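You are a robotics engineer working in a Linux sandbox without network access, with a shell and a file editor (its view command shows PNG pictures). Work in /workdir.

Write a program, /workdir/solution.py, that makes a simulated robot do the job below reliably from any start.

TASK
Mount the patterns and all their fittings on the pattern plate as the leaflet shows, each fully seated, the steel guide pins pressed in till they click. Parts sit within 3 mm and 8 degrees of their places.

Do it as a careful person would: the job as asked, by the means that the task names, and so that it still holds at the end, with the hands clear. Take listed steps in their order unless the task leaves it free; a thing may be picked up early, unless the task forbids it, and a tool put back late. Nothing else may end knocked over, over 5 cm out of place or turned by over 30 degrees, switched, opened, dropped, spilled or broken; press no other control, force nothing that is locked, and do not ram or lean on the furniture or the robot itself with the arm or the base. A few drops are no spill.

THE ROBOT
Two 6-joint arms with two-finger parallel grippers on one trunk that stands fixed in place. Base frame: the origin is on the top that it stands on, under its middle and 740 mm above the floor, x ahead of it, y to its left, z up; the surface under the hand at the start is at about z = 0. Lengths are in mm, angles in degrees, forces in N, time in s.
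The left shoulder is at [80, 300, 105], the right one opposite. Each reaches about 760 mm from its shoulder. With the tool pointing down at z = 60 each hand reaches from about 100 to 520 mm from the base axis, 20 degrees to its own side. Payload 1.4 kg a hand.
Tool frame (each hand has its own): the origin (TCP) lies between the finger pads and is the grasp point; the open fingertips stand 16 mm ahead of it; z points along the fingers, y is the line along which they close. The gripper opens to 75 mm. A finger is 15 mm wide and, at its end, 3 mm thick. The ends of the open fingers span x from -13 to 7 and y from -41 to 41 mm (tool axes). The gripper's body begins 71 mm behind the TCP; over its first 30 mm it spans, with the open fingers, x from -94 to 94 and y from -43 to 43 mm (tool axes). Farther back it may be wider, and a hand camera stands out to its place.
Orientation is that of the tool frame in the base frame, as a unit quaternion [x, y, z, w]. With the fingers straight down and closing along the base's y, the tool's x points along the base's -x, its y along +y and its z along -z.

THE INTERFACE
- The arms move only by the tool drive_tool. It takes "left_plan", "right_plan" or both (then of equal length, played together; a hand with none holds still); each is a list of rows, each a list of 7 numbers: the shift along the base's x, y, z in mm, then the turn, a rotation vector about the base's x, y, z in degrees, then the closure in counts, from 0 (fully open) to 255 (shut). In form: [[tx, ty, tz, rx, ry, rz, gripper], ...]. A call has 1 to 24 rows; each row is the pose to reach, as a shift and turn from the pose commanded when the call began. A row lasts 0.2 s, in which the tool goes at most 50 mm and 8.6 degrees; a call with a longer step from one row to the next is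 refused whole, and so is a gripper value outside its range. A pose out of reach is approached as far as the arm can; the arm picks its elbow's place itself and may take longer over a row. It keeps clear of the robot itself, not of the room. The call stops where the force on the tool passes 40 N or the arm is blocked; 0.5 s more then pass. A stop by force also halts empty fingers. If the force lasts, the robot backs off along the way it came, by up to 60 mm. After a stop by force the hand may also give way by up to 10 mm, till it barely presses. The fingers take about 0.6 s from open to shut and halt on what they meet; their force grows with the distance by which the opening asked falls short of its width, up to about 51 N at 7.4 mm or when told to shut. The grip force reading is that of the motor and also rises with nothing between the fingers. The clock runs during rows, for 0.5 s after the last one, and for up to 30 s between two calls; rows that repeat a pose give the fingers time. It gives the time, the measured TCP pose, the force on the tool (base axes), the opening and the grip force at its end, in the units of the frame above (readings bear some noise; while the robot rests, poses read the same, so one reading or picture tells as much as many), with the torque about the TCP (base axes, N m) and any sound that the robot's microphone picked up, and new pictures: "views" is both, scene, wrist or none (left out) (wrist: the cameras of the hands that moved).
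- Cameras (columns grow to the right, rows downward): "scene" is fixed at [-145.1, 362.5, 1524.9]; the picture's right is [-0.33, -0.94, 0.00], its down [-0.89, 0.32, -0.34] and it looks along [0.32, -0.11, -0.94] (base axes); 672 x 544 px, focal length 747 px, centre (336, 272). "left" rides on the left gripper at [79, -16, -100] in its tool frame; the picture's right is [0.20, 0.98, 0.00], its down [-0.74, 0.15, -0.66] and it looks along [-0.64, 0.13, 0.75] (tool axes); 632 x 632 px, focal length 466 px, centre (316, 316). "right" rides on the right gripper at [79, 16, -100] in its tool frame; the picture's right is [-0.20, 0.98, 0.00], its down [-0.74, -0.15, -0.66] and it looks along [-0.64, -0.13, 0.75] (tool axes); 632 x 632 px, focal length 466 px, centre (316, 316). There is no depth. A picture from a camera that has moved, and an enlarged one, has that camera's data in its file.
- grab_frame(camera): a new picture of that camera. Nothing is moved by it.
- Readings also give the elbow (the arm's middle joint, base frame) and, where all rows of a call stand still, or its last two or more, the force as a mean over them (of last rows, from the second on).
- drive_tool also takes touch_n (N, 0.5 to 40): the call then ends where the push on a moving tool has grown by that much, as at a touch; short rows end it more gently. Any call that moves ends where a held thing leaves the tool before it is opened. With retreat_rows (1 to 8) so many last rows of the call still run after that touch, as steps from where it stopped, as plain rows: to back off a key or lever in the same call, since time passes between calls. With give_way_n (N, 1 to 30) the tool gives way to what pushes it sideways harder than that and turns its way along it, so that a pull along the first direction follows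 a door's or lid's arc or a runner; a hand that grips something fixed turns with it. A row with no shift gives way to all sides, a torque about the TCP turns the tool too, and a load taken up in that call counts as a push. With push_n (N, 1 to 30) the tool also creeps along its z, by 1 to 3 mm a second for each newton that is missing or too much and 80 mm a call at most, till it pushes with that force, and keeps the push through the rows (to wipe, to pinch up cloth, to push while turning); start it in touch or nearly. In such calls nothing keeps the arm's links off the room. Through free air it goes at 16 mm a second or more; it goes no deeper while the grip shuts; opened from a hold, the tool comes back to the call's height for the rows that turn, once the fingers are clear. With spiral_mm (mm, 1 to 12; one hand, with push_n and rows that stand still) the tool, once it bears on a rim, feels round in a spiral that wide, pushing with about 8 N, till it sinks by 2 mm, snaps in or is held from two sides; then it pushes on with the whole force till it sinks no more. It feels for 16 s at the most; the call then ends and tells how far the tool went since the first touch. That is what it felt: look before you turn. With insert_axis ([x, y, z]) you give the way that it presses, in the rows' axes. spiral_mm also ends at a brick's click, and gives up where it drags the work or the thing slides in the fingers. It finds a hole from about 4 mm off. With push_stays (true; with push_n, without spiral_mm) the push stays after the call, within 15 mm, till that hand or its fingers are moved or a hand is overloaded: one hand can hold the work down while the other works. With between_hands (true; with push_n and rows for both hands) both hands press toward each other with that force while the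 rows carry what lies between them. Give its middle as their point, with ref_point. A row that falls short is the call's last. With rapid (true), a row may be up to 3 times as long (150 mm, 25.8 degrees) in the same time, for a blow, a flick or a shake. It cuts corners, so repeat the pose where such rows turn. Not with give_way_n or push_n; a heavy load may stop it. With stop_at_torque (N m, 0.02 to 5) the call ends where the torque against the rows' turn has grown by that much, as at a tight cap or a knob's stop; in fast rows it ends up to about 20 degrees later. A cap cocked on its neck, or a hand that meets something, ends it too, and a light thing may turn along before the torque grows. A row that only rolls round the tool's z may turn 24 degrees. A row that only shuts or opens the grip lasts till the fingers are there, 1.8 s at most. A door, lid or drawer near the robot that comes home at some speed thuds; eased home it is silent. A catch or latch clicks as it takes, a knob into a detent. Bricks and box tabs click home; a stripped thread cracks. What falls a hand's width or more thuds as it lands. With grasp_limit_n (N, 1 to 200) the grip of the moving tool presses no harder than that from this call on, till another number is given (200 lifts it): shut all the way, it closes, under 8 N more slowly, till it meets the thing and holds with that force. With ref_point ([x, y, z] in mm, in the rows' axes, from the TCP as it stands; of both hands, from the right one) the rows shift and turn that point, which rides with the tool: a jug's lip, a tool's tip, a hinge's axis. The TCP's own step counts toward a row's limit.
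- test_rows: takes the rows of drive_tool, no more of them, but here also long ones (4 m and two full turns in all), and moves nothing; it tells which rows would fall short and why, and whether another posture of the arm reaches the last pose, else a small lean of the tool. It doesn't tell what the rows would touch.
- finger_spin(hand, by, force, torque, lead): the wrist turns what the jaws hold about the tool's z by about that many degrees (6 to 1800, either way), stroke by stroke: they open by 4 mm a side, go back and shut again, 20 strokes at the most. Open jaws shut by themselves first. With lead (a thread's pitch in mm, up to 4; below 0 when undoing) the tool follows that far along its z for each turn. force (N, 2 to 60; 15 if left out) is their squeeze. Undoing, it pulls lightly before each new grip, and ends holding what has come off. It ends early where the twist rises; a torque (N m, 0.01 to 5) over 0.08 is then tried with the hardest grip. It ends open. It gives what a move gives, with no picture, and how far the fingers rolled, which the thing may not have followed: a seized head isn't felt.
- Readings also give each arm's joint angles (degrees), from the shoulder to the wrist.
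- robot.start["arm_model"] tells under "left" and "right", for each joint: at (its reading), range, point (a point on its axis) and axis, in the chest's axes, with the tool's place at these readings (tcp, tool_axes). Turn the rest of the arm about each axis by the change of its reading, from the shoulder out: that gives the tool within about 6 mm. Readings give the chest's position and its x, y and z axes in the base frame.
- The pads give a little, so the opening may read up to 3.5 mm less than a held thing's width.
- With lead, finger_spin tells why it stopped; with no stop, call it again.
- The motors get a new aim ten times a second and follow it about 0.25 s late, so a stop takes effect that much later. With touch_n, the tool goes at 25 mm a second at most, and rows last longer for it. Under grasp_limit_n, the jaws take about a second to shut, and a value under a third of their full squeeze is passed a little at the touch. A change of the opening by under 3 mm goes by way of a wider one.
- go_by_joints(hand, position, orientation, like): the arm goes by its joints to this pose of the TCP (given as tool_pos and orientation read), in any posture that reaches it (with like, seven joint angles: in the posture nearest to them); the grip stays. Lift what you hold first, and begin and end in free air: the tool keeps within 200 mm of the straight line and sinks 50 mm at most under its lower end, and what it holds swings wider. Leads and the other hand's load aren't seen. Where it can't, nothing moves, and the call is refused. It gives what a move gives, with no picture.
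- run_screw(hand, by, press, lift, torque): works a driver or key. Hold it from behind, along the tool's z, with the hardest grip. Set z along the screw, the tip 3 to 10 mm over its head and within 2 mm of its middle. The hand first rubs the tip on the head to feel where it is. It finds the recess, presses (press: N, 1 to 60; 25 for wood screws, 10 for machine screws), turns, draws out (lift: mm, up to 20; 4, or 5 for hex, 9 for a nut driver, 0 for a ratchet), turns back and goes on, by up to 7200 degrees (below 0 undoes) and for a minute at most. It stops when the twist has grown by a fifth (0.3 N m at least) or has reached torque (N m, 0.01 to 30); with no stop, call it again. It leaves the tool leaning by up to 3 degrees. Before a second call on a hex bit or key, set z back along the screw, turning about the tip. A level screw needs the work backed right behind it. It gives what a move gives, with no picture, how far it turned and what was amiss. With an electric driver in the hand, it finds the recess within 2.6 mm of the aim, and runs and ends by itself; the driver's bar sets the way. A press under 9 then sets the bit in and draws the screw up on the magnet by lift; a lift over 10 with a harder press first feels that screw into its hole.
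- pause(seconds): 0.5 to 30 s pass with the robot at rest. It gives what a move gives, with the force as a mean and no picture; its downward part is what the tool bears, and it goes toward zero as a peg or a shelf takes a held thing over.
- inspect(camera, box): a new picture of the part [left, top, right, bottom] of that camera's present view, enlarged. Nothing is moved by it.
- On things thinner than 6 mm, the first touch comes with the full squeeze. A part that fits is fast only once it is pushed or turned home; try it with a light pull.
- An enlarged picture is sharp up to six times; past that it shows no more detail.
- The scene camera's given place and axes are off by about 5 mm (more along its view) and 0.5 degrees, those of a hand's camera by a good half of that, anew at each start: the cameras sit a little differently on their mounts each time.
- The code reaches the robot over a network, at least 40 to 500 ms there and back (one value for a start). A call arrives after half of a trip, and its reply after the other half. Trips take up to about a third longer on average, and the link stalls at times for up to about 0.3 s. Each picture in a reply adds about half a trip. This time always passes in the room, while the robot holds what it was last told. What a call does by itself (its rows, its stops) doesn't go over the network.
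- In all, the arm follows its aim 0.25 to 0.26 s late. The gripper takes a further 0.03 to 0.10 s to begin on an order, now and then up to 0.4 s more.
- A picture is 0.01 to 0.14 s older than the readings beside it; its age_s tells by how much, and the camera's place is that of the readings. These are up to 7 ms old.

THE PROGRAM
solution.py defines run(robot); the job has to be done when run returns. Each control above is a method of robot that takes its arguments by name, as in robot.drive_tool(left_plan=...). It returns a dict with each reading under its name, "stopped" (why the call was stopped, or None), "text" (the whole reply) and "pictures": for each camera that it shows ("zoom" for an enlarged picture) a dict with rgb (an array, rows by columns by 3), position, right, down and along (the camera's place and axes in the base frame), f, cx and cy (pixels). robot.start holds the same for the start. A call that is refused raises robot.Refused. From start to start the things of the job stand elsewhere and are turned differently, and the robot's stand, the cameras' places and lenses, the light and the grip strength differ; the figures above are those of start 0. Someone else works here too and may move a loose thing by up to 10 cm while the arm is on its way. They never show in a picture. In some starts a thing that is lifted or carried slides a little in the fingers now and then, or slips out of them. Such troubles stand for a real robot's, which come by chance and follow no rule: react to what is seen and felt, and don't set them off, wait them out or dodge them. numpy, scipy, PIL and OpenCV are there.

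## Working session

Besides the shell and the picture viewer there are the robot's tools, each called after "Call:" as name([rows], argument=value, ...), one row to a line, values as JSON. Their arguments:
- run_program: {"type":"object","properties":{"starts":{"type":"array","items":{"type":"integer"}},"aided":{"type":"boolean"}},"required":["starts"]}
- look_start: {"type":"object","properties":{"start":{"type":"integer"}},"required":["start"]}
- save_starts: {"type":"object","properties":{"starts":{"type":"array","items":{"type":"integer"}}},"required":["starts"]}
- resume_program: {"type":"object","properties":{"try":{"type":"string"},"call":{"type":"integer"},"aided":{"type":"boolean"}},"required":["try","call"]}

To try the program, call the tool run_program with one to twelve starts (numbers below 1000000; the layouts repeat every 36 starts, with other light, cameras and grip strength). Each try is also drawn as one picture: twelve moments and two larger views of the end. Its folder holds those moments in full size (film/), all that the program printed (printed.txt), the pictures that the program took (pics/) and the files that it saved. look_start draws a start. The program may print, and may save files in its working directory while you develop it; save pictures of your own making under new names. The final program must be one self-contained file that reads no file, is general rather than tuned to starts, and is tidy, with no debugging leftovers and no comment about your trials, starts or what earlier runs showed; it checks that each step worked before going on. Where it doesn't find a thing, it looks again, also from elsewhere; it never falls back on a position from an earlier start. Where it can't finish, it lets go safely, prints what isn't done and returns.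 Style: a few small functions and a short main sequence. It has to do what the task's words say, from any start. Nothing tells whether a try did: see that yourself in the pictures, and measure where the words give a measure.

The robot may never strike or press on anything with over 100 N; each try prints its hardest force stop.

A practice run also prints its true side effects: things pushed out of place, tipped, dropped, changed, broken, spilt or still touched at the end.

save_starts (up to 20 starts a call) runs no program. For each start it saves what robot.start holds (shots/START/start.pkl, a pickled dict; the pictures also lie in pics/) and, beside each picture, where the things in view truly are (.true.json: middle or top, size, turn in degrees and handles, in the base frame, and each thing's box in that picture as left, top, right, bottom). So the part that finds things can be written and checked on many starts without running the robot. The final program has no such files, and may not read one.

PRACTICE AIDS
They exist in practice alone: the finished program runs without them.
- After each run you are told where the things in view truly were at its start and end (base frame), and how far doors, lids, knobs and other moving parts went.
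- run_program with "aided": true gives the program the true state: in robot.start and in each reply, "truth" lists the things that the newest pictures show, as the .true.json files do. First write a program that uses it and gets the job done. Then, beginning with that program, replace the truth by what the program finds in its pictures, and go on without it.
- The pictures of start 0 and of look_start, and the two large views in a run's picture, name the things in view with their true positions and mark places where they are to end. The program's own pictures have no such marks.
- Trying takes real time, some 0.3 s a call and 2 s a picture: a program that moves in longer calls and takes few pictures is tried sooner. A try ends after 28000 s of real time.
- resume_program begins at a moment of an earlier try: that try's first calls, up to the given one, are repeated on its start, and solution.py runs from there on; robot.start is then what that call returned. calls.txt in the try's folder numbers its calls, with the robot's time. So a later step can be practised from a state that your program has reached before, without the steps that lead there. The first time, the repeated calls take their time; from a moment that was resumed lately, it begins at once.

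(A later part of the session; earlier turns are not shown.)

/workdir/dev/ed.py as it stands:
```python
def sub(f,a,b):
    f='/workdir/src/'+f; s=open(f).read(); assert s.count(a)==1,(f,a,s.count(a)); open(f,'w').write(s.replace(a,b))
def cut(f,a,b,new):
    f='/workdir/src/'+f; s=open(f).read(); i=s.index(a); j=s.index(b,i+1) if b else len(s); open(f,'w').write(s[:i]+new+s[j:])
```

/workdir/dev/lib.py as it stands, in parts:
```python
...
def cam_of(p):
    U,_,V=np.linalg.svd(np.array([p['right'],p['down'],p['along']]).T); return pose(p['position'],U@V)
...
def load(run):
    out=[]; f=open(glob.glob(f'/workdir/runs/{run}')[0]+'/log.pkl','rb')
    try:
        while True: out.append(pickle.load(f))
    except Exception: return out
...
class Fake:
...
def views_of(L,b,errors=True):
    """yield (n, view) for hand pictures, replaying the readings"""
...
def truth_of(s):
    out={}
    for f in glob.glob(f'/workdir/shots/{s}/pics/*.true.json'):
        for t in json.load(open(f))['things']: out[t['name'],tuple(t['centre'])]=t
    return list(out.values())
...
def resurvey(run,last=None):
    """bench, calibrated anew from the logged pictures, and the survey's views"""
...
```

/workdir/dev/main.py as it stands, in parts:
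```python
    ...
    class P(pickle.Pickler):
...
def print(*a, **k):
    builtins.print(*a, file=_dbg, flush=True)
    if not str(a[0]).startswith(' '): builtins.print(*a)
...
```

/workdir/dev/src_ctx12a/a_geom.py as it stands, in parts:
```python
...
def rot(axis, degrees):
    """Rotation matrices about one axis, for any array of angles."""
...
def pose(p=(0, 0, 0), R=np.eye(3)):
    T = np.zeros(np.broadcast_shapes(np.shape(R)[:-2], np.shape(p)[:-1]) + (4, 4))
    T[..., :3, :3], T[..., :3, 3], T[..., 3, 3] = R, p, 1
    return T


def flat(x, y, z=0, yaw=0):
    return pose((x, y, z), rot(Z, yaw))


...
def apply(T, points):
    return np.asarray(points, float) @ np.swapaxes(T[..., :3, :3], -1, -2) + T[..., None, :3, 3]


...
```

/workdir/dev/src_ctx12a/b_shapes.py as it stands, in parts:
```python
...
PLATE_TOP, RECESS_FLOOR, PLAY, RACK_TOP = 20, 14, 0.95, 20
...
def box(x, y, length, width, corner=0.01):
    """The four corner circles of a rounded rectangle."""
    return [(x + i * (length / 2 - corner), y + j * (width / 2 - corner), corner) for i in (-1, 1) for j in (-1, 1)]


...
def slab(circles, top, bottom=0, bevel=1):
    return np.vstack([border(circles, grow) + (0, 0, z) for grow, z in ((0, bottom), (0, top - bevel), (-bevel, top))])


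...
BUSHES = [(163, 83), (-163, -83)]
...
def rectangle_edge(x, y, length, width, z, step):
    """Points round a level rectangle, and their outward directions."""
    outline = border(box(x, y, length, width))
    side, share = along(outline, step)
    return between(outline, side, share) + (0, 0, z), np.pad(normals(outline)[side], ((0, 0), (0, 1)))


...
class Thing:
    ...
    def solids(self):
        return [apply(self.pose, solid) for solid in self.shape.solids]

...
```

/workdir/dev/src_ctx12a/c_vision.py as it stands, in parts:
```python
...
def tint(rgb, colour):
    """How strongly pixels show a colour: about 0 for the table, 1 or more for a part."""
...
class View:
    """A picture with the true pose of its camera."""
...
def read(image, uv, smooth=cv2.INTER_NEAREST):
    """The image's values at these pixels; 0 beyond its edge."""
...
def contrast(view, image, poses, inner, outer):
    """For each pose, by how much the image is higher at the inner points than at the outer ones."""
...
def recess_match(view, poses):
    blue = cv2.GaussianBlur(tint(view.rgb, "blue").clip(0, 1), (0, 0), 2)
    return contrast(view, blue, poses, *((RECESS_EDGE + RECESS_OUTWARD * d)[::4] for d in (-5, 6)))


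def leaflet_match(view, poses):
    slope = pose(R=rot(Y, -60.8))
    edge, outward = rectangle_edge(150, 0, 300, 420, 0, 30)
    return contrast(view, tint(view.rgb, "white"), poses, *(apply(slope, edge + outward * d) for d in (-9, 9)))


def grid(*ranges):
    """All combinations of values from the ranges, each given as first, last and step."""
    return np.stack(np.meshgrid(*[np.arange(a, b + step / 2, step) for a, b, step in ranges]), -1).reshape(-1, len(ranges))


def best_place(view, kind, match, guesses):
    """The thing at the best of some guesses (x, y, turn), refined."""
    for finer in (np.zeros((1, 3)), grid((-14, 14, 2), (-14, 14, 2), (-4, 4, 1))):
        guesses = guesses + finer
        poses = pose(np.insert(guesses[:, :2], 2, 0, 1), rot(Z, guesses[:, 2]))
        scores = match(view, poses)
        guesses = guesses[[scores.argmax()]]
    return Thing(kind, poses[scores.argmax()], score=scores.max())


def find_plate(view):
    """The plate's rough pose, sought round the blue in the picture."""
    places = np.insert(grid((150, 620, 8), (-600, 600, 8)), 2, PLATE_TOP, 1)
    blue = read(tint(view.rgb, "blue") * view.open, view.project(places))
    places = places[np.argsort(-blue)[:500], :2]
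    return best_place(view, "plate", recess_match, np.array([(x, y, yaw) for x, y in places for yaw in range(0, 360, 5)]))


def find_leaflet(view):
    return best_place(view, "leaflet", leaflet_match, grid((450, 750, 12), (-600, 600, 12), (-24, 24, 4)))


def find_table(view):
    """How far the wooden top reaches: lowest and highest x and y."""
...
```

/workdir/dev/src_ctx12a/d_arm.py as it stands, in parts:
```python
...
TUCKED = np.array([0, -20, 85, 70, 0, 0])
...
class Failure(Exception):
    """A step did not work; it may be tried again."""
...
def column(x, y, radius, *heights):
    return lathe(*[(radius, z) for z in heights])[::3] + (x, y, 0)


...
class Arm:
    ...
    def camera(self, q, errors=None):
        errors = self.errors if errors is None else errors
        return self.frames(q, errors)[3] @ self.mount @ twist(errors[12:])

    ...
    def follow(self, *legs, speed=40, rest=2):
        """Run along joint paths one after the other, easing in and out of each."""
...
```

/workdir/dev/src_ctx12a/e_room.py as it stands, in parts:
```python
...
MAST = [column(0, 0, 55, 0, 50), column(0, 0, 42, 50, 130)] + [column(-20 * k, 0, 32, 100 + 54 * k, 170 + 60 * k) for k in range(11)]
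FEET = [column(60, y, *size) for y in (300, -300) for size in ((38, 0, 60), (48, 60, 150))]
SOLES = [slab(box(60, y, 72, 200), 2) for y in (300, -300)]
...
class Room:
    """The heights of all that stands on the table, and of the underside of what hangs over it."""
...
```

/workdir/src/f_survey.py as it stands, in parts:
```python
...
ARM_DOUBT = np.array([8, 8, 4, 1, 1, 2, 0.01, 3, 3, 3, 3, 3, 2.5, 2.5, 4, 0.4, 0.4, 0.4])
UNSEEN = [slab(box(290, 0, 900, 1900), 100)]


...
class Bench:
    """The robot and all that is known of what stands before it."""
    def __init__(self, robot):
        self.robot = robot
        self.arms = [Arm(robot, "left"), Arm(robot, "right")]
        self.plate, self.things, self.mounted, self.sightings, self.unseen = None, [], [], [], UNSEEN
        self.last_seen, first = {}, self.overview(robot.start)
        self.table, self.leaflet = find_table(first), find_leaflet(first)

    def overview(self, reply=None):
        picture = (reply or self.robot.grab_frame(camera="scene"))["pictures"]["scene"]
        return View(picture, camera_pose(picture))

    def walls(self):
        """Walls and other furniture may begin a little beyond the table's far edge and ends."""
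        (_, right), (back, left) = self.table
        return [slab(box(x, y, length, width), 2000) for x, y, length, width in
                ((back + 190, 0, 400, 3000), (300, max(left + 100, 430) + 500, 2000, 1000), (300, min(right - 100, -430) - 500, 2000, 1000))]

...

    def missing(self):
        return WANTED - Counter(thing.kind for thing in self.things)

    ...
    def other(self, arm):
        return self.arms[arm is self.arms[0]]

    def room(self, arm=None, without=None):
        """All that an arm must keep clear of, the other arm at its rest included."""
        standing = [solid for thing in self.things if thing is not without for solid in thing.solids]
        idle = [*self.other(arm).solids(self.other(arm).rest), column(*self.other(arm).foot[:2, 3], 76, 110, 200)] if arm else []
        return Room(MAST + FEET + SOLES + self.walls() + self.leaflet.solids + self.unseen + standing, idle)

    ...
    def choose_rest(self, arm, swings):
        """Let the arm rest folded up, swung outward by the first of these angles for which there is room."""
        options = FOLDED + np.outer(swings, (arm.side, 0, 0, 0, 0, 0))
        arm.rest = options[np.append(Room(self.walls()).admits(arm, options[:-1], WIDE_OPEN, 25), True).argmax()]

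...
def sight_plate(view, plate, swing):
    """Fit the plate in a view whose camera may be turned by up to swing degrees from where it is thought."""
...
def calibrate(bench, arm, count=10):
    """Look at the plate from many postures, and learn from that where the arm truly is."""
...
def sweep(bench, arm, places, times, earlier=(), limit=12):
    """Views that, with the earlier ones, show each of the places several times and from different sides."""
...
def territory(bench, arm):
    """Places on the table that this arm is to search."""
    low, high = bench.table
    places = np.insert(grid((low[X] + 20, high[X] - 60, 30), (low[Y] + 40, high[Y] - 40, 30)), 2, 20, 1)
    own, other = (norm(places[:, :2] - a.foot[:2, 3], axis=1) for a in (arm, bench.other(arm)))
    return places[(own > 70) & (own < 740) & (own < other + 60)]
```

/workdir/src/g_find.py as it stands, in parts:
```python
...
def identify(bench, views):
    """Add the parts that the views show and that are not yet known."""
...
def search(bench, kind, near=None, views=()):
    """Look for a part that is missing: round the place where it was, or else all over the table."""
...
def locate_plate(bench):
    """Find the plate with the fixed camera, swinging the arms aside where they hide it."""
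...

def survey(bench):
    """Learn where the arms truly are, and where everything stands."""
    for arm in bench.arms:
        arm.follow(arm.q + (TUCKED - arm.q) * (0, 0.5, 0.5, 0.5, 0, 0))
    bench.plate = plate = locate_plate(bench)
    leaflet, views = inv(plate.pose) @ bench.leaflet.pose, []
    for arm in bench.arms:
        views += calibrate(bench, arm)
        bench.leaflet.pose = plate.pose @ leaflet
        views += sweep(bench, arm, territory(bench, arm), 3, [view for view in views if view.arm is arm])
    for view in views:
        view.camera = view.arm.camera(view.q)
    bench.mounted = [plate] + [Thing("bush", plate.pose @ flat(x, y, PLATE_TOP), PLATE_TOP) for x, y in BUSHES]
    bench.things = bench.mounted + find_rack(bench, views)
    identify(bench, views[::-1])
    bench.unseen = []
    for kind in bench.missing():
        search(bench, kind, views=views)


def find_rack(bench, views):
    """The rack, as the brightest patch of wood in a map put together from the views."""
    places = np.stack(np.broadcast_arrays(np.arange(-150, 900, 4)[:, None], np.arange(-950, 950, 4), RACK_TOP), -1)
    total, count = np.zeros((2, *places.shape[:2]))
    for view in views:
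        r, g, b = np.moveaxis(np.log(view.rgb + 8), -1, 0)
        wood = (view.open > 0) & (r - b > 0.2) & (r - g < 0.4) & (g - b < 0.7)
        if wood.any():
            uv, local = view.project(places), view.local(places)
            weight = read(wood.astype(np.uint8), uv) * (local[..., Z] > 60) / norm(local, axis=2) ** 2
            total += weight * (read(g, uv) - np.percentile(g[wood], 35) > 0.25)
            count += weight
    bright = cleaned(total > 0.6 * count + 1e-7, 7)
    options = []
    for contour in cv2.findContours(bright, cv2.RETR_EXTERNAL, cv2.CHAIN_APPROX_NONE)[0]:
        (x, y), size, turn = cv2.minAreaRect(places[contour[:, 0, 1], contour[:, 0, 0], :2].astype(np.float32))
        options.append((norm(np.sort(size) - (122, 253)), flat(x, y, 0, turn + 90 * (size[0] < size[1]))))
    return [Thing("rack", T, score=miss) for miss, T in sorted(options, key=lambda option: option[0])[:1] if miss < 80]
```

```bash
cd /workdir && cat > /tmp/cams.py <<'E'
exec(open('/workdir/dev/lib.py').read())
from multiprocessing import Pool
def one(s):
    st=pickle.load(open(f'shots/{s}/start.pkl','rb')); p=st['pictures']['scene']
    v=View(p,cam_of(p)); P=find_plate(v); Lf=find_leaflet(v)
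    yaw=lambda T: round(np.degrees(np.arctan2(T[1,0],T[0,0])))
    T=[t['centre'] for t in truth_of(s)]
    return f"{s%36:2d} {s:3d} z{p['position'][2]:5.0f} dip{np.degrees(-np.arcsin(p['along'][2])):3.0f} P {P.pose[:2,3]} {yaw(P.pose)} {P.score:.2f} T {find_table(v).ravel()} L {Lf.pose[:2,3]} {yaw(Lf.pose)} {Lf.score:.2f}"
with Pool(2) as pool: print('\n'.join(pool.map(one,sorted(map(int,os.listdir('shots')),key=lambda s:(s%36,s)))))
E
time python3 /tmp/cams.py | sed 's/\. / /g; s/\.\]/]/g; s/  */ /g'; sed -n 100,106p src/b_shapes.py
```

```text
 0 0 z 1525 dip 70 P [358 130] -90 0.46 T [ -60 -540 830 810] L [592 122] 2 0.42
 0 72 z 948 dip 51 P [352 110] -89 0.53 T [ -70 -550 830 780] L [594 112] 2 0.43
 0 108 z 494 dip 17 P [350 120] -90 0.23 T [ -70 -560 830 810] L [596 170] -3 0.19
 1 1 z 1541 dip 51 P [358 -74] -90 0.30 T [ -70 -760 840 600] L [ 598 -112] 7 0.47
 1 37 z 950 dip 36 P [348 -84] -91 0.18 T [ -70 -750 830 590] L [ 594 -116] 8 0.52
 1 73 z 1062 dip 42 P [340 -94] -89 0.19 T [ -70 -770 820 570] L [ 580 -122] 8 0.49
 1 109 z 1453 dip 46 P [376 -90] -89 0.30 T [ -50 -780 860 590] L [ 620 -122] 8 0.51
 2 2 z 990 dip 62 P [346 114] -91 0.41 T [ -70 -560 810 790] L [568 96] -1 0.47
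 2 38 z 1452 dip 69 P [366 116] -90 0.41 T [ -60 -560 850 800] L [598 94] -1 0.41
 2 74 z 1033 dip 45 P [356 110] -90 0.27 T [ -60 -560 830 780] L [590 104] -1 0.34
 2 110 z 1010 dip 60 P [350 284] 89 0.12 T [ -70 -540 820 760] L [566 110] 0 0.41
 3 3 z 609 dip 31 P [292 270] -90 0.43 T [-130 -410 750 940] L [542 276] -2 0.38
 3 39 z 853 dip 48 P [318 284] -90 0.48 T [-100 -390 800 960] L [568 292] -2 0.34
 3 75 z 1206 dip 79 P [300 266] -90 0.27 T [-110 -410 770 930] L [534 276] -1 0.44
 3 111 z 1159 dip 71 P [300 286] -90 0.42 T [-120 -320 770 960] L [534 286] -1 0.38
 4 4 z 1373 dip 54 P [368 356] 87 0.08 T [ -70 -490 840 880] L [614 190] 6 0.42
 4 40 z 786 dip 41 P [358 218] -91 0.47 T [ -70 -370 840 910] L [608 212] 6 0.42
 4 76 z 1026 dip 58 P [350 216] -90 0.50 T [ -60 -370 820 890] L [594 216] 6 0.46
 4 112 z 847 dip 45 P [342 212] -90 0.41 T [ -70 -390 800 870] L [592 218] 5 0.47
 5 5 z 1298 dip 59 P [358 170] -90 0.58 T [ -60 -510 840 850] L [612 188] -4 0.41
 5 41 z 409 dip 18 P [332 162] -90 0.33 T [ -70 -410 780 810] L [592 190] -5 0.41
 5 77 z 933 dip 56 P [356 164] -90 0.54 T [ -60 -510 820 830] L [604 184] -5 0.45
 5 113 z 445 dip 16 P [336 166] -89 0.23 T [ -70 -530 800 820] L [736 418] -4 0.15
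 6 6 z 1464 dip 49 P [ 346 -250] -91 0.16 T [ -70 -770 820 580] L [602 -40] 3 0.42
 6 78 z 1401 dip 47 P [350 -94] -91 0.24 T [ -70 -770 820 570] L [612 -44] 2 0.38
 6 114 z 843 dip 42 P [342 -66] -90 0.46 T [ -70 -740 820 550] L [612 -34] 1 0.39
 7 7 z 1150 dip 46 P [350 326] -90 0.50 T [ -70 -360 830 1010] L [610 342] -3 0.38
 7 43 z 1269 dip 52 P [352 328] -90 0.51 T [ -70 -350 830 1010] L [610 338] -3 0.35
 7 79 z 1298 dip 54 P [348 312] -90 0.44 T [ -70 -360 820 980] L [682 350] 1 0.27
 7 115 z 1294 dip 53 P [340 326] -90 0.40 T [ -80 -350 810 1000] L [590 334] -3 0.28
 8 8 z 1285 dip 53 P [350 2] -90 0.37 T [ -70 -680 830 680] L [602 -56] -1 0.35
 8 44 z 846 dip 42 P [348 6] -89 0.30 T [ -70 -680 830 690] L [604 -72] 1 0.28
 8 80 z 1008 dip 54 P [356 20] -90 0.34 T [ -60 -650 830 700] L [606 -46] -1 0.34
 8 116 z 1127 dip 36 P [ 360 -158] -89 0.12 T [ -60 -670 840 660] L [608 -46] -1 0.48
 9 9 z 1304 dip 57 P [354 124] -90 0.49 T [ -70 -550 830 800] L [608 100] 0 0.41
 9 45 z 984 dip 57 P [356 108] -90 0.51 T [ -60 -560 830 780] L [602 82] 0 0.45
 9 81 z 1148 dip 49 P [374 150] -90 0.49 T [ -50 -540 860 850] L [640 130] 0 0.31
10 10 z 1546 dip 67 P [354 228] -91 0.43 T [ -70 -440 840 910] L [568 234] 3 0.44
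10 46 z 1280 dip 80 P [350 224] -90 0.26 T [ -70 -450 820 900] L [562 218] 6 0.37
10 82 z 1211 dip 69 P [360 218] -90 0.35 T [ -60 -460 840 890] L [570 226] 5 0.42
11 11 z 935 dip 47 P [358 320] 90 0.13 T [ -70 -520 830 820] L [558 138] 8 0.32
11 47 z 1307 dip 53 P [350 2] -89 0.13 T [ -70 -510 830 840] L [578 132] 8 0.38
11 83 z 1304 dip 54 P [364 318] 90 0.10 T [ -60 -530 850 840] L [598 134] 8 0.41
12 12 z 1007 dip 59 P [344 -90] -90 0.44 T [ -70 -770 820 590] L [560 -94] 2 0.40
12 48 z 1003 dip 59 P [356 -80] -90 0.50 T [ -60 -750 830 590] L [576 -76] 1 0.42
12 84 z 921 dip 53 P [358 -80] -90 0.45 T [ -60 -760 840 600] L [578 -68] -1 0.36
13 13 z 1221 dip 76 P [346 222] -89 0.34 T [ -70 -450 820 890] L [550 352] 6 0.45
13 49 z 1198 dip 73 P [352 232] -90 0.39 T [ -60 -440 830 910] L [560 358] 6 0.44
13 85 z 1233 dip 79 P [346 216] -90 0.40 T [ -70 -470 830 890] L [558 344] 6 0.42
14 14 z 1142 dip 65 P [356 128] -90 0.52 T [ -60 -520 830 800] L [592 94] 2 0.38
14 50 z 1502 dip 68 P [376 120] -90 0.36 T [ -40 -550 860 800] L [614 84] 2 0.37
14 86 z 941 dip 50 P [366 118] -90 0.59 T [ -60 -520 840 710] L [612 84] 1 0.43
15 15 z 1492 dip 72 P [356 218] -90 0.25 T [ -60 -460 830 890] L [590 318] -3 0.43
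15 51 z 1540 dip 78 P [352 228] -90 0.29 T [ -70 -450 830 900] L [588 328] -3 0.42
15 87 z 1208 dip 80 P [340 220] -90 0.28 T [ -70 -450 810 890] L [578 310] -3 0.42
16 16 z 1313 dip 58 P [344 210] -90 0.57 T [ -70 -460 820 880] L [612 270] -3 0.42
16 52 z 1185 dip 75 P [338 220] -90 0.43 T [ -80 -450 810 890] L [594 280] -2 0.39
16 88 z 1209 dip 80 P [350 232] -90 0.42 T [ -70 -450 830 910] L [610 290] -2 0.41
17 17 z 1153 dip 68 P [354 370] 92 0.17 T [ -70 -470 830 890] L [626 224] 1 0.37
17 53 z 1211 dip 77 P [354 216] -89 0.33 T [ -60 -460 830 890] L [624 224] 2 0.42
17 89 z 1192 dip 50 P [350 214] -90 0.56 T [ -70 -460 820 880] L [628 234] 1 0.45
18 18 z 1176 dip 49 P [344 222] -90 0.52 T [ -70 -460 820 900] L [604 256] -3 0.45
18 54 z 1219 dip 73 P [326 232] -90 0.43 T [ -90 -340 790 900] L [582 266] -4 0.45
18 90 z 852 dip 47 P [352 210] -89 0.45 T [ -60 -440 710 860] L [610 246] -3 0.48
19 19 z 1526 dip 73 P [344 228] -89 0.27 T [ -80 -450 820 910] L [542 316] -7 0.48
19 55 z 1499 dip 72 P [354 214] -89 0.39 T [ -70 -470 840 890] L [552 292] -7 0.39
19 91 z 480 dip 15 P [348 220] -91 0.20 T [-110 -460 820 890] L [570 304] -10 0.34
20 20 z 1320 dip 56 P [246 104] -90 0.33 T [-170 -580 720 780] L [500 176] 0 0.33
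20 56 z 537 dip 13 P [460 -34] 56 0.15 T [-170 -610 730 780] L [548 216] -1 0.27
20 92 z 1492 dip 67 P [250 138] -90 0.34 T [-170 -530 730 820] L [520 206] 0 0.39
20 128 z 357 dip 17 P [244 110] -90 0.19 T [-170 -570 690 770] L [522 206] 1 0.32
20 164 z 1333 dip 56 P [262 130] -90 0.29 T [-160 -540 750 810] L [548 198] -3 0.35
20 200 z 1541 dip 73 P [260 132] -90 0.28 T [-160 -540 740 810] L [524 206] 0 0.43
21 21 z 815 dip 44 P [346 -74] -90 0.27 T [ -70 -760 820 600] L [ 582 -138] -5 0.30
21 57 z 410 dip 12 P [362 -44] -90 0.18 T [ -60 -770 850 660] L [460 346] -22 0.33
21 93 z 1154 dip 35 P [ 350 -234] -92 0.12 T [ -80 -770 830 610] L [ 586 -142] -5 0.33
22 22 z 980 dip 52 P [ 348 -184] -90 0.40 T [ -70 -870 830 460] L [ 610 -140] -3 0.39
22 94 z 1210 dip 52 P [436 -94] -82 0.07 T [ -60 -850 860 520] L [ 650 -120] -1 0.42
23 23 z 1185 dip 74 P [346 324] -90 0.26 T [ -70 -350 820 1000] L [616 276] -1 0.43
23 59 z 1251 dip 53 P [356 324] -90 0.56 T [ -60 -360 840 1010] L [624 272] 0 0.41
23 95 z 1129 dip 66 P [344 306] -90 0.30 T [ -70 -360 810 970] L [610 248] 0 0.41
24 60 z 698 dip 37 P [350 220] -90 0.41 T [ -70 -450 770 890] L [622 230] -3 0.38
24 96 z 1606 dip 56 P [360 218] -90 0.45 T [ -60 -460 840 900] L [628 218] -2 0.46
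25 61 z 912 dip 39 P [350 264] 90 0.12 T [ -70 -570 810 770] L [558 112] 1 0.39
25 97 z 1467 dip 67 P [352 120] -90 0.51 T [ -60 -550 830 790] L [560 108] 3 0.44
26 62 z 1581 dip 75 P [358 216] -90 0.34 T [ -60 -460 840 900] L [584 190] 7 0.37
26 98 z 729 dip 35 P [352 214] -90 0.44 T [ -70 -460 810 880] L [566 224] 7 0.34
27 63 z 1245 dip 77 P [346 322] -90 0.30 T [ -80 -360 830 1010] L [600 314] 2 0.40
27 99 z 1585 dip 75 P [358 144] -88 0.14 T [ -60 -370 830 980] L [604 292] 2 0.43
28 64 z 1562 dip 77 P [296 74] -90 0.42 T [-120 -600 770 750] L [554 126] 0 0.39
28 100 z 1158 dip 49 P [286 58] -90 0.41 T [-130 -620 750 730] L [552 128] -1 0.40
29 65 z 953 dip 37 P [342 304] -91 0.43 T [ -70 -370 800 980] L [578 292] -1 0.31
29 101 z 1238 dip 53 P [374 340] -91 0.52 T [ -50 -350 870 1030] L [602 314] 3 0.27
30 66 z 720 dip 33 P [352 318] -90 0.35 T [ -70 -370 820 940] L [568 410] -2 0.40
30 102 z 1230 dip 77 P [352 322] -90 0.29 T [ -60 -350 830 1000] L [558 410] 0 0.37
31 103 z 1200 dip 80 P [358 220] -91 0.34 T [ -60 -460 830 900] L [600 228] -3 0.42
32 68 z 793 dip 41 P [338 172] -90 0.54 T [ -80 -500 810 850] L [596 144] 1 0.43
32 104 z 1034 dip 58 P [358 158] -90 0.54 T [ -60 -520 840 830] L [626 136] 1 0.43
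33 69 z 1160 dip 83 P [348 220] -90 0.34 T [ -70 -450 820 890] L [574 276] 5 0.45
33 105 z 1430 dip 72 P [348 222] -90 0.45 T [ -70 -460 820 900] L [582 272] 6 0.42
34 70 z 539 dip 23 P [356 226] -90 0.27 T [ -80 -460 810 920] L [618 214] -1 0.36
34 106 z 1244 dip 71 P [350 224] -90 0.41 T [ -60 -440 820 890] L [594 194] -3 0.47
35 71 z 899 dip 45 P [350 218] -90 0.42 T [ -70 -460 830 890] L [604 244] 0 0.30
35 107 z 1191 dip 72 P [354 224] -90 0.45 T [ -70 -440 830 910] L [608 258] 0 0.40
    "bush": Shape("black", [slab([(0, 0, 14)], 14.5)], (0, 14.5, 5.7), 0),
    "plate": Shape("white", [slab(box(0, 0, 380, 220), PLATE_TOP, 0, 0)]),
    "rack": Shape("wood", [slab(box(0, 0, 253, 122), RACK_TOP, 0, 0)], None, 180),
    "leaflet": Shape("white", [np.array([(147 * s, y, 263 * s) for s in (k / 20, (k + 1) / 20) for y in (-210, 210)])
                               for k in range(20)] + [slab(box(95, 0, 190, 420), 3, 0, 0)]),
}
BUSHES = [(163, 83), (-163, -83)]
real	1m7.803s
user	1m44.054s
sys	0m25.329s
```

```bash
cd /workdir && cat > /tmp/leaf.py <<'E'
exec(open('/workdir/dev/lib.py').read())
from multiprocessing import Pool
cv2.setNumThreads(1)
yaw=lambda T: round(np.degrees(np.arctan2(T[1,0],T[0,0])))
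def one(run):
    try:
        b,V=resurvey(run)
    except Exception as e: return f"{run} {e!r}"
    out=f"{run} n{len(V)} scene {b.leaflet.pose[:2,3].round()} {yaw(b.leaflet.pose)}"
    edge, outward = rectangle_edge(150, 0, 300, 420, 0, 30)
    for name,views in (('first10',V[:10]),('all',V[:44])):
        t0=time.process_time()
        Lf=best_place(views,"leaflet",lambda vs,poses: sum(leaflet_match(v,poses) for v in vs),grid((450, 750, 12), (-600, 600, 12), (-24, 24, 4)))
        out+=f" | {name} {(Lf.pose-b.leaflet.pose)[:2,3].round()} {yaw(Lf.pose)-yaw(b.leaflet.pose)} s{Lf.score:.2f} t{time.process_time()-t0:.0f}"
    return out
with Pool(2) as pool:
    for r in pool.imap(one,sys.argv[1:]): print(r,flush=True)
E
time OMP_NUM_THREADS=1 python3 /tmp/leaf.py 045_start42 045_start58 045_start67 044_start13 044_start30 043_start20
```

```text
045_start42 n80 scene [601. -41.] 1 | first10 [-7. -5.] 1 s0.77 t2 | all [ -7. -11.] 0 s2.81 t8
045_start58 n44 scene [ 617. -142.] -2 | first10 [-13.  -0.] 0 s0.72 t2 | all [-9. -0.] 0 s2.88 t9
045_start67 n60 scene [571. 237.] -2 | first10 [ 1. -1.] 0 s1.05 t2 | all [-1. -9.] 1 s2.84 t9
044_start13 n44 scene [564. 346.] 5 | first10 [ -4. -14.] 0 s0.96 t2 | all [-0. -8.] 1 s3.59 t10
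044_start30 n52 scene [571. 422.] -2 | first10 [-13. -10.] 1 s1.27 t2 | all [-11. -16.] 2 s3.41 t8
043_start20 n60 scene [510. 197.] 1 | first10 [14. -1.] -3 s0.75 t2 | all [10. -3.] 0 s2.97 t7
real	0m58.521s
user	1m50.029s
sys	0m3.810s
```

```bash
cd /workdir && cat src/e_room.py && sed -n 1,110p src/d_arm.py
```

```text
# --------------------------------------------------------------- obstacles

MAP_CORNER, MAP_SIZE = np.array([-400, -1000]), (2000, 1400)
MAST = [column(0, 0, 55, 0, 50), column(0, 0, 42, 50, 130)] + [column(-20 * k, 0, 32, 100 + 54 * k, 170 + 60 * k) for k in range(11)]
FEET = [column(60, y, *size) for y in (300, -300) for size in ((38, 0, 60), (48, 60, 150))]
SOLES = [slab(box(60, y, 72, 200), 2) for y in (300, -300)]


def surface(solid, step):
    """Points on the sides of a solid that is given as two rectangles."""
    rings = []
    for share in np.linspace(0, 1, 2 + int(norm(solid[0] - solid[1], axis=1).min() / step)):
        ring = (solid[0] + share * (solid[1] - solid[0]))[[0, 1, 3, 2]]
        rings += [ring, between(ring, *along(ring, step))]
    return np.vstack(rings)


def gripper_probes(opening):
    """Points on the fingertips, and on the rest of the gripper."""
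    solids = gripper_solids(opening)
    underside = np.insert(grid((-90, 0, 15), (-40, 40, 16)), 2, -59, 1)
    return np.vstack([surface(s, 5) for s in solids[[0, 2]]]), np.vstack([surface(s, 14) for s in solids[[1, 3, 4]]] + [underside])


class Room:
    """The heights of all that stands on the table, and of the underside of what hangs over it."""

    def __init__(self, solids, hanging=()):
        self.solids = sorted(solids, key=lambda s: s[:, Z].max())
        self.hanging, self.maps = sorted(hanging, key=lambda s: -s[:, Z].min()), {}

    def levels(self, margin, rise):
        if (margin, rise) not in self.maps:
            floor, ceiling = self.maps[margin, rise] = [np.full(MAP_SIZE, z, np.int16) for z in (min(rise, 8), 5000)]
            marks = [(floor, s, s[:, Z].max() + rise + 0.99) for s in self.solids] + [(ceiling, s, s[:, Z].min() - margin) for s in self.hanging]
            for levels, solid, z in marks:
                corners = np.round((solid[hull(solid[:, :2]), :2] - MAP_CORNER) * 4).astype(np.int32)
                cv2.fillConvexPoly(levels, corners, int(z), shift=2)
                cv2.polylines(levels, [corners], True, int(z), int(2 * margin), shift=2)
        return self.maps[margin, rise]

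    def headroom(self, points, margin, rise):
        """How far each set of points is from coming too near: by a margin to the sides, or by a rise above anything."""
        cells = (np.nan_to_num(points[..., :2]) - MAP_CORNER + 0.5).astype(int).clip(0, (MAP_SIZE[1] - 1, MAP_SIZE[0] - 1))
        floor, ceiling = (levels[cells[..., Y], cells[..., X]] for levels in self.levels(margin, rise))
        return np.minimum(points[..., Z] - floor, ceiling - points[..., Z]).min(-1)

    def clear(self, points, margin, rise=None):
        return self.headroom(points, margin, margin if rise is None else rise) >= 0

    def admits(self, arm, q, opening, margin, load=None, rise=None):
        """For each set of joints, whether the arm and its load (points in the tool frame) keep the margin."""
        good = ~np.isnan(q).any(-1)
        tips, rest = gripper_probes(opening)
        for points, extra, above_all in ((tips, 0, rise), (load, 0, rise), (rest, 2, None)):
            if points is not None and good.any():
                good[good] = self.clear(apply(arm.tool(q[good]), points), margin + extra, above_all)
        if good.any():
            good[good] = self.clear(np.concatenate(arm.solids(q[good])[-4:], -2), margin + 2)
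        return good


def routes(arm, start, goal):
    """Joint paths from start to goal, the low ones first and then ever higher and wider ones."""
    def raised(q, share):
        return q + share * (TUCKED - q) * (0, 1, 1, 1, 0.5, 0)

    yield [goal]
    ends = arm.tool(np.array([start, goal]))
    for rise in (0, 20, 45, 80):
        yield [*arm.joints(lifted(ends, ends[:, Z, 3].max() + rise - ends[:, Z, 3])), goal]
    for share in (0.1, 0.2, 0.35, 0.6, 1):
        yield [raised((start + goal) / 2, share), goal]
        yield [raised(start, share), raised(goal, share), goal]
    for _ in range(40):
        yield [raised(q, RANDOM.uniform(0.1, 1)) + RANDOM.normal(0, (8, 8, 8, 8, 20, 20)) for q in (start, goal)] + [goal]


def find_route(arm, room, goal, load=None):
    """The corners of a path that keeps well clear of everything once it has left its ends."""
    for margin, leeway in ((16, 5), (8, 5), (3, 5), (8, 30), (8, 70)):
        for route in routes(arm, arm.q, goal):
            corners = np.vstack([arm.q, route])
            if not (arm.leeway(corners[1:-1]) > 0).all() or (fold(corners[1:-1]) > SAFE_FOLD).any():
                continue
            lengths = np.r_[0, np.cumsum(abs(np.diff(corners, axis=0)) @ (9, 8, 6, 4, 3, 1.5) + 1)]
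            path = blend(corners, np.interp(np.arange(0, lengths[-1], 18), lengths, np.arange(len(corners))))
            if fold(path).max() > max(SAFE_FOLD, *fold(corners)) + 0.5:
                continue
            place = arm.tool(path)[:, :3, 3]
            gone, left = norm(place - place[0], axis=1), norm(place - place[-1], axis=1)
            checked = ((gone > leeway) | (place[:, Z] < place[0, Z] - 5)) & (left > 5)
            near = np.minimum(gone, left) < 30
            if room.admits(arm, path[checked & ~near], arm.opening, margin, load).all() \
                    and room.admits(arm, path[checked & near], arm.opening, 2, load).all():
                return corners[1:]
    raise Failure("no free way for the arm")


# -------------------------------------------------------------------- arms

STIFFNESS = np.array([1.4, 1.4, 1.4, 0.175, 0.175, 0.175])  # of the joints, in N m per degree
TREMBLE = np.array([0.5, 1.2, -1.7, 1.1, 0.6, 0.6])  # a swing of the aim that breaks their friction
TUCKED = np.array([0, -20, 85, 70, 0, 0])
FOLDED = np.array([0, -30, 75, 75, 0, 0])
SAFE_FOLD, MOST_FOLD = 163, 188  # between these, the hand may or may not meet its own arm
WIDE_OPEN = 75
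RANDOM = np.random.default_rng(0)


class Failure(Exception):
    """A step did not work; it may be tried again."""


class OutOfReach(Failure):
    """A move ended early, at a joint's limit or close to the robot's own body."""


def camera_pose(picture):
    axes = np.array([picture["right"], picture["down"], picture["along"]]).T
    return pose(picture["position"], Rotation.from_matrix(axes).as_matrix())


def column(x, y, radius, *heights):
    return lathe(*[(radius, z) for z in heights])[::3] + (x, y, 0)


def fold(q):
    """How far the hand is folded back toward its own arm."""
    return q[..., 2] + 0.42 * q[..., 3] + 9 * np.cos(np.radians(q[..., 5]))


class Arm:
    """One arm, with the errors of its foot, its joints and its camera mount as far as they are known."""

    def __init__(self, robot, name):
        self.robot, self.name = robot, name
        self.side = 1 if name == "left" else -1
        self.foot = pose((60, 300 * self.side, 0))
        self.low = np.array([-160 - 12 * self.side, -88, 24, -87, -87, -117])
        self.high = np.array([160 - 12 * self.side, 116, 173, 87, 87, 117])
        self.shunned = []  # joint settings of moves that have not worked
        model = robot.start["arm_model"][name]
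        tool = pose(np.add(model["tcp"], robot.start["chest position"]), np.transpose(model["tool_axes"]))
        self.lens = robot.start["pictures"][name]
        self.mount = twist(untwist(inv(tool) @ camera_pose(self.lens)))
        self.errors = np.zeros(18)
        self.note(robot.start)
        self.aim, self.rest, self.opening = self.q, self.q, WIDE_OPEN
        self.held = None  # the thing in the hand
        self.taken = self.hold = np.eye(4)  # its pose in the tool frame: as it was taken, and as last seen
        self.proof = 0  # on how many points of its outline that rests

    def note(self, reply):
        a, s = reply[self.name + "_joint angles"], self.side
        self.q = np.array([-s * a[0], a[1], a[3], a[4], s * (90 - a[5]), -s * a[6]])
        self.refine(pose(reply[self.name + "_tool_pos"], links(self.q)[3][:3, :3]))
        self.width = reply[self.name + "_grip_width"]
        self.reply = reply

    def refine(self, tool):
        """Work out the joints from a reading of the tool's pose, which is finer than their own."""
        q = joints_for(inv(self.foot) @ tool)
        self.q = self.q if np.isnan(q).any() else q

    def frames(self, q, errors=None):
        errors = self.errors if errors is None else errors
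        return [self.foot @ twist(errors[:6]) @ T for T in links(q + errors[6:12])]

    def tool(self, q=None):
        return self.frames(self.q if q is None else q)[3]

    def camera(self, q, errors=None):
        errors = self.errors if errors is None else errors
        return self.frames(q, errors)[3] @ self.mount @ twist(errors[12:])

    def joints(self, T, spare=3):
        """Joint readings at which the tool is truly at T; NaN where it can't be."""
        q = joints_for(inv(self.foot @ twist(self.errors[:6])) @ T) - self.errors[6:12]
        return np.where((self.leeway(q) > spare).all(-1, keepdims=True), q, np.nan)

    def leeway(self, q):
        """How far each joint is from its limit, then how far the fold is, and the wrist from the foot's axis."""
        wrist = np.sin(np.radians(np.cumsum(q[..., 1:4], -1) - (0, 13.8, 0))) @ (UPPER_ARM, norm(FOREARM), WRIST)
        return np.concatenate([np.minimum(q - self.low, self.high - q), np.stack([MOST_FOLD - fold(q), (wrist - 15) / 3], -1)], -1)

    def strain(self, point):
        """How far a point lies from the middle of the arm's reach."""
        return 0 if point is None else abs(norm((point - self.foot[:3, 3])[:2]) - 300)

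    def above(self, T, height, straight=15):
        """A tool pose over T: straight up at first, then drawn back if the hand leans, and eased if the wrist is at its end."""
        back = np.interp(fold(np.nan_to_num(self.joints(T, -np.inf))), (SAFE_FOLD, SAFE_FOLD + 12), (0.6, 1.8))
        straight = np.interp(norm(T[..., :2, 3] - self.foot[:2, 3], axis=-1), (92, 102), (0, straight))
        T = pose(T[..., :3, Z] * (1, 1, 0) * -(back * np.maximum(height - straight, 0))[..., None] + (0, 0, height)) @ T
        q = np.nan_to_num(self.joints(T, -np.inf))
        ease = np.clip(3 * (q[..., 3] - self.high[3] + 4.5), 0, 0.6 * height)
        return pose(T[..., :3, 3], rot(Z, q[..., 0]) @ rot(Y, -ease) @ rot(Z, -q[..., 0]) @ T[..., :3, :3])

    def may_fold(self, way, spare, opening):
        """Ask the robot whether the arm can go through these joint settings, with its elbow bent a little more."""
        way = way * (0, 1, 1, 1, 1, 1) + (self.aim[0], 0, spare, 0, 0, 0)
        corners = np.array([self.aim, way[0]])
        lead = [corners[0], *(corners - (0, 0, 0, 15, 0, 0) - np.outer(corners[:, 2] > 100, (0, 0, 20, 0, 0, 0))), way[0]]
        rows = np.vstack([blend(lead, np.r_[0.5, np.linspace(1, 2, 15), 2.4, 2.8]), way])
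        with suppress(self.robot.Refused):
            return "fall short" not in self.robot.test_rows(**self.rows(rows, opening))["text"]
```

```bash
cd /workdir && cat > /tmp/hp.py <<'E'
exec(open('/workdir/dev/lib.py').read())
from multiprocessing import Pool
cv2.setNumThreads(1)
yaw=lambda T: round(np.degrees(np.arctan2(T[1,0],T[0,0])))
def one(run):
    L=load(run)[:140]; b=Bench(Fake(L))
    for a in b.arms: b.choose_rest(a,(70,35,0))
    out=[]; t0=time.process_time()
    V=list(islice(views_of(L,b),44))
    for k,v in enumerate(V):
        if 10<=k<22 or 32<=k:
            P=find_plate(v); out.append((round(float(P.score),2),v.arm.name[0],P.pose[:2,3].round().tolist(),yaw(P.pose),bool(P.score>0.15 and sight_plate(v,P,5))))
    return f"{run} t{time.process_time()-t0:.0f} "+' '.join(str(o).replace(' ','').replace('.0,',',').replace('.0]',']') for o in sorted(out,reverse=True)[:14])
with Pool(2) as pool:
    for r in pool.imap(one,sys.argv[1:]): print(r,flush=True)
E
time OMP_NUM_THREADS=1 python3 /tmp/hp.py 045_start56 045_start58 044_start30 044_start31; grep -h -i 'sight' runs/04[345]*/dbg.txt | head -5
```

```text
045_start56 t18 (0.36,'l',[250,124],-89,True) (0.11,'r',[236,104],-83,False) (0.1,'r',[150,32],178,False) (0.08,'r',[260,-558],-178,False) (0.06,'r',[564,-552],5,False) (0.06,'r',[508,-536],6,False) (0.05,'r',[394,-536],12,False) (0.05,'r',[266,-526],5,False) (0.05,'r',[142,-542],6,False) (0.04,'l',[602,288],138,False) (0.03,'r',[160,-556],-179,False) (0.03,'l',[582,224],-91,False) (0.03,'l',[342,286],174,False) (0.03,'l',[158,106],91,False)
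045_start58 t19 (0.23,'l',[332,-154],-86,True) (0.16,'r',[344,-166],-93,False) (0.07,'r',[618,-316],-21,False) (0.07,'l',[454,-206],-94,False) (0.05,'r',[536,-424],-144,False) (0.05,'r',[180,-590],-23,False) (0.03,'l',[552,472],-179,False) (0.02,'r',[254,-24],86,False) (0.02,'r',[212,-168],-28,False) (0.02,'l',[562,500],-178,False) (0.02,'l',[526,476],180,False) (0.02,'l',[402,500],-178,False) (0.02,'l',[212,516],-179,False) (0.02,'l',[138,536],-179,False)
044_start30 t23 (0.06,'r',[240,-176],139,False) (0.05,'r',[262,-162],-41,False) (0.05,'r',[248,-172],168,False) (0.05,'l',[354,464],82,False) (0.04,'r',[152,-102],-72,False) (0.04,'l',[502,232],136,False) (0.04,'l',[434,140],62,False) (0.03,'r',[406,-440],1,False) (0.03,'l',[396,238],-176,False) (0.02,'r',[564,-360],2,False) (0.02,'r',[172,-72],81,False) (0.01,'r',[628,-368],-29,False) (0.01,'r',[624,-422],169,False) (0.01,'l',[430,176],-8,False)
044_start31 t24 (0.26,'r',[366,284],-90,True) (0.07,'l',[454,28],70,False) (0.05,'l',[366,378],-72,False) (0.04,'r',[618,-480],5,False) (0.04,'r',[594,-520],-17,False) (0.04,'r',[206,-130],143,False) (0.04,'r',[140,176],94,False) (0.04,'l',[246,28],-179,False) (0.03,'r',[588,-480],-4,False) (0.03,'r',[158,194],-124,False) (0.03,'l',[606,90],-126,False) (0.03,'l',[228,24],178,False) (0.02,'r',[492,-536],-173,False) (0.02,'r',[340,-6],-159,False)
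real	0m46.001s
user	1m9.270s
sys	0m18.017s
```

```bash
cd /workdir && cp -r src dev/src_ctx13a && cat > /tmp/e.py <<'E'
exec(open('/workdir/dev/ed.py').read())
sub('c_vision.py','''def leaflet_match(view, poses):
    slope = pose(R=rot(Y, -60.8))
    edge, outward = rectangle_edge(150, 0, 300, 420, 0, 30)
    return contrast(view, tint(view.rgb, "white"), poses, *(apply(slope, edge + outward * d) for d in (-9, 9)))
''','''def leaflet_match(views, poses):
    edge, outward = rectangle_edge(150, 0, 300, 420, 0, 30)
    inner, outer = (apply(pose(R=rot(Y, -60.8)), edge + outward * d) for d in (-9, 9))
    return sum(contrast(view, tint(view.rgb, "white"), poses, inner, outer) for view in views)
''')
sub('c_vision.py','def best_place(view, kind, match, guesses):','def best_place(kind, match, guesses):')
sub('c_vision.py','scores = match(view, poses)','scores = match(poses)')
sub('c_vision.py','''    return best_place(view, "plate", recess_match, np.array([(x, y, yaw) for x, y in places for yaw in range(0, 360, 5)]))''',
'''    guesses = np.array([(x, y, yaw) for x, y in places for yaw in range(0, 360, 5)])
    return best_place("plate", lambda poses: recess_match(view, poses), guesses)''')
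sub('c_vision.py','''def find_leaflet(view):
    return best_place(view, "leaflet", leaflet_match, grid((450, 750, 12), (-600, 600, 12), (-24, 24, 4)))''',
'''def find_leaflet(views):
    return best_place("leaflet", lambda poses: leaflet_match(views, poses), grid((450, 750, 12), (-600, 600, 12), (-24, 24, 4)))''')
sub('f_survey.py','''UNSEEN = [slab(box(290, 0, 900, 1900), 100)]
''','''UNSEEN = [slab(box(290, 0, 900, 1900), 100)]  # room for parts that have not been found yet
BACKDROP = [slab(box(960 + 0.56 * z, 0, 1000, 1900), z) for z in range(110, 271, 20)]  # and for the leaflet
''')
sub('f_survey.py','''        self.plate, self.things, self.mounted, self.sightings, self.unseen = None, [], [], [], UNSEEN
        self.last_seen, first = {}, self.overview(robot.start)
        self.table, self.leaflet = find_table(first), find_leaflet(first)
''','''        self.table, self.plate, self.leaflet = find_table(self.overview(robot.start)), None, None
        self.things, self.mounted, self.sightings, self.unseen, self.last_seen = [], [], [], UNSEEN, {}
''')
sub('f_survey.py','''        idle = [*self.other(arm).solids(self.other(arm).rest), column(*self.other(arm).foot[:2, 3], 76, 110, 200)] if arm else []
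        return Room(MAST + FEET + SOLES + self.walls() + self.leaflet.solids + self.unseen + standing, idle)''',
'''        standing += self.leaflet.solids if self.leaflet else BACKDROP
        idle = [*self.other(arm).solids(self.other(arm).rest), column(*self.other(arm).foot[:2, 3], 76, 110, 200)] if arm else []
        return Room(MAST + FEET + SOLES + self.walls() + self.unseen + standing, idle)''')
sub('f_survey.py','''    def missing(self):''','''    def calibrated(self, arm):
        return sum(sighting.arm is arm for sighting in self.sightings) >= 3

    def missing(self):''')
cut('g_find.py','def survey(bench):','def find_rack','''def seek_plate(bench):
    """Find the plate afresh, with the hands' cameras."""
    bench.sightings = []
    for arm in bench.arms:
        arm.errors = np.zeros(18)
    for arm in 2 * bench.arms:
        found = [(view, find_plate(view)) for view in sweep(bench, arm, territory(bench, arm), 3)]
        for view, plate in sorted(found, key=lambda pair: -pair[1].score)[:3]:
            if plate.score > 0.12 and sight_plate(view, plate, 5):
                print("SOUGHT", plate.pose[:2, 3], plate.score)  #DBG
                return plate
    raise Failure("the plate is nowhere to be seen")


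def survey(bench):
    """Learn where the arms truly are, and where everything stands."""
    for arm in bench.arms:
        arm.follow(arm.q + (TUCKED - arm.q) * (0, 0.5, 0.5, 0.5, 0, 0))
    bench.plate, views = locate_plate(bench), []
    for arm in bench.arms:
        views += calibrate(bench, arm)
        if not any(map(bench.calibrated, bench.arms)):
            bench.plate = seek_plate(bench)
        for _ in range(2):
            views += [] if bench.calibrated(arm) else calibrate(bench, arm)
        if not bench.calibrated(arm):
            raise Failure(f"the {arm.name} hand's camera does not show the plate clearly")
        views += sweep(bench, arm, territory(bench, arm), 3, [view for view in views if view.arm is arm])
    for view in views:
        view.camera = view.arm.camera(view.q)
    bench.leaflet = find_leaflet(views)
    print("SURVEY", Counter(s.arm.name for s in bench.sightings), bench.plate.pose[:2, 3], bench.leaflet.pose[:2, 3], bench.leaflet.score)  #DBG
    bench.mounted = [bench.plate] + [Thing("bush", bench.plate.pose @ flat(x, y, PLATE_TOP), PLATE_TOP) for x, y in BUSHES]
    bench.things = bench.mounted + find_rack(views)
    identify(bench, views[::-1])
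    bench.unseen = []
    for kind in bench.missing():
        search(bench, kind, views=views)


''')
sub('g_find.py','def find_rack(bench, views):','def find_rack(views):')
E
python3 /tmp/e.py; cat dev/ed.py; grep -n 'def find_rack' -B3 src/g_find.py; cat dev/main.py; awk 'length>135 && !/#DBG/ {print FILENAME": "FNR": "length}' src/*.py
```

```text
def sub(f,a,b):
    f='/workdir/src/'+f; s=open(f).read(); assert s.count(a)==1,(f,a,s.count(a)); open(f,'w').write(s.replace(a,b))
def cut(f,a,b,new):
    f='/workdir/src/'+f; s=open(f).read(); i=s.index(a); j=s.index(b,i+1) if b else len(s); open(f,'w').write(s[:i]+new+s[j:])
322-        search(bench, kind, views=views)
323-
324-
325:def find_rack(views):

RESUME = None
def snapshot(b, k):
    import pickle
    r = b.robot; b.robot = None
    for a in b.arms: a.robot = None; a.reply = {x: y for x, y in a.reply.items() if x != 'pictures'}
    import io
    class P(pickle.Pickler):
        def reducer_override(s, o):
            return NotImplemented
        def persistent_id(s, o):
            return o.__name__ if isinstance(o, type) and o.__name__ in ('Bench', 'Arm', 'Thing', 'Sighting') else None
    import copyreg
    def plain(o): return dict(o.__dict__)
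    T = list(dict.fromkeys(b.things + b.mounted))
    d = dict(k=k, arms=[{x: y for x, y in a.__dict__.items() if x not in ('lens', 'held', 'robot')} for a in b.arms], things=[plain(t) for t in T],
             mounted=[T.index(t) for t in b.mounted], table=b.table, leaflet=plain(b.leaflet), lens=[{**a.lens, 'rgb': a.lens['rgb'].shape} for a in b.arms])
    pickle.dump(d, open(f'snap_{r.n}.pkl', 'wb'))
    b.robot = r
    for a in b.arms: a.robot = r
def restore(robot, d):
    b = Bench.__new__(Bench); b.robot = robot; b.arms = []
    for x, lens in zip(d['arms'], d['lens']):
        a = Arm.__new__(Arm); a.__dict__.update(x); a.robot = robot; a.held = None; a.taken = np.eye(4); a.proof = 0; a.shunned = []; a.low[2] = 24; a.high[3] = 87; a.lens = {**lens, 'rgb': np.zeros(lens['rgb'], np.uint8)}; b.arms.append(a)
    b.things = [Thing(**t) for t in d['things']]; b.mounted = [b.things[i] for i in d['mounted']]; b.plate = b.mounted[0]
    b.table, b.leaflet, b.unseen, b.sightings = d['table'], Thing(**d['leaflet']), [], []
    b.last_seen = {}
    return b
def begin(robot):
    import pickle, base64, time
    np.set_printoptions(precision=1, suppress=True, linewidth=200)
    robot = Tap(robot)
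    if RESUME:
        d = pickle.loads(base64.b64decode(RESUME[1])); robot.n = RESUME[0]
        return restore(robot, d), d['k']
    b = Bench(robot); survey(b); print('survey', robot.n, round(time.process_time()), b.missing(), [(t.kind, round(float(t.score), 2)) for t in b.loose() if t.score < .7])
    return b, 0
import builtins
_dbg = open('dbg.txt', 'w')
def print(*a, **k):
    builtins.print(*a, file=_dbg, flush=True)
    if not str(a[0]).startswith(' '): builtins.print(*a)
_fit, _fits = fit, open('fits.pkl', 'wb')
def fit(view, things, sigma, reach, axes=None, others=()):
    import pickle, sys
    found = _fit(view, things, sigma, reach, axes, others)
    who = sys._getframe(1).f_code.co_name
    if who == 'best_fit': return found
    if hasattr(view, 'arm') and who not in ('sight_plate', '<listcomp>', 'confirm'):
        T = list(dict.fromkeys(list(things) + list(others)))
        pickle.dump(dict(n=view.arm.robot.n, who=who, camera=view.camera, open=cv2.imencode('.png', view.open)[1], all=[(t.kind, t.pose, t.floor) for t in T],
                         things=[T.index(t) for t in things], others=[T.index(t) for t in others], sigma=sigma, reach=reach, axes=axes, move=found.move, share=found.share), _fits); _fits.flush()
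    return found
_best = best_fit
def best_fit(view, thing, starts, sigma, reach, axes=None, others=()):
    import pickle, sys
    found = _best(view, thing, starts, sigma, reach, axes, others)
    if hasattr(view, 'arm'):
        T = list(dict.fromkeys([thing] + list(others)))
        pickle.dump(dict(n=view.arm.robot.n, who=sys._getframe(1).f_code.co_name, camera=view.camera, open=cv2.imencode('.png', view.open)[1], all=[(t.kind, t.pose, t.floor) for t in T],
                         things=[0], others=[T.index(t) for t in others], sigma=sigma, reach=reach, axes=axes, move=found.move, share=found.share), _fits); _fits.flush()
    return found
src/d_arm.py: 120: 147
src/e_room.py: 37: 145
src/f_survey.py: 54: 141
src/f_survey.py: 82: 137
src/g_find.py: 85: 139
src/g_find.py: 141: 142
src/h_plan.py: 92: 136
src/h_plan.py: 116: 141
src/h_plan.py: 164: 139
src/i_handle.py: 69: 142
src/i_handle.py: 150: 157
```

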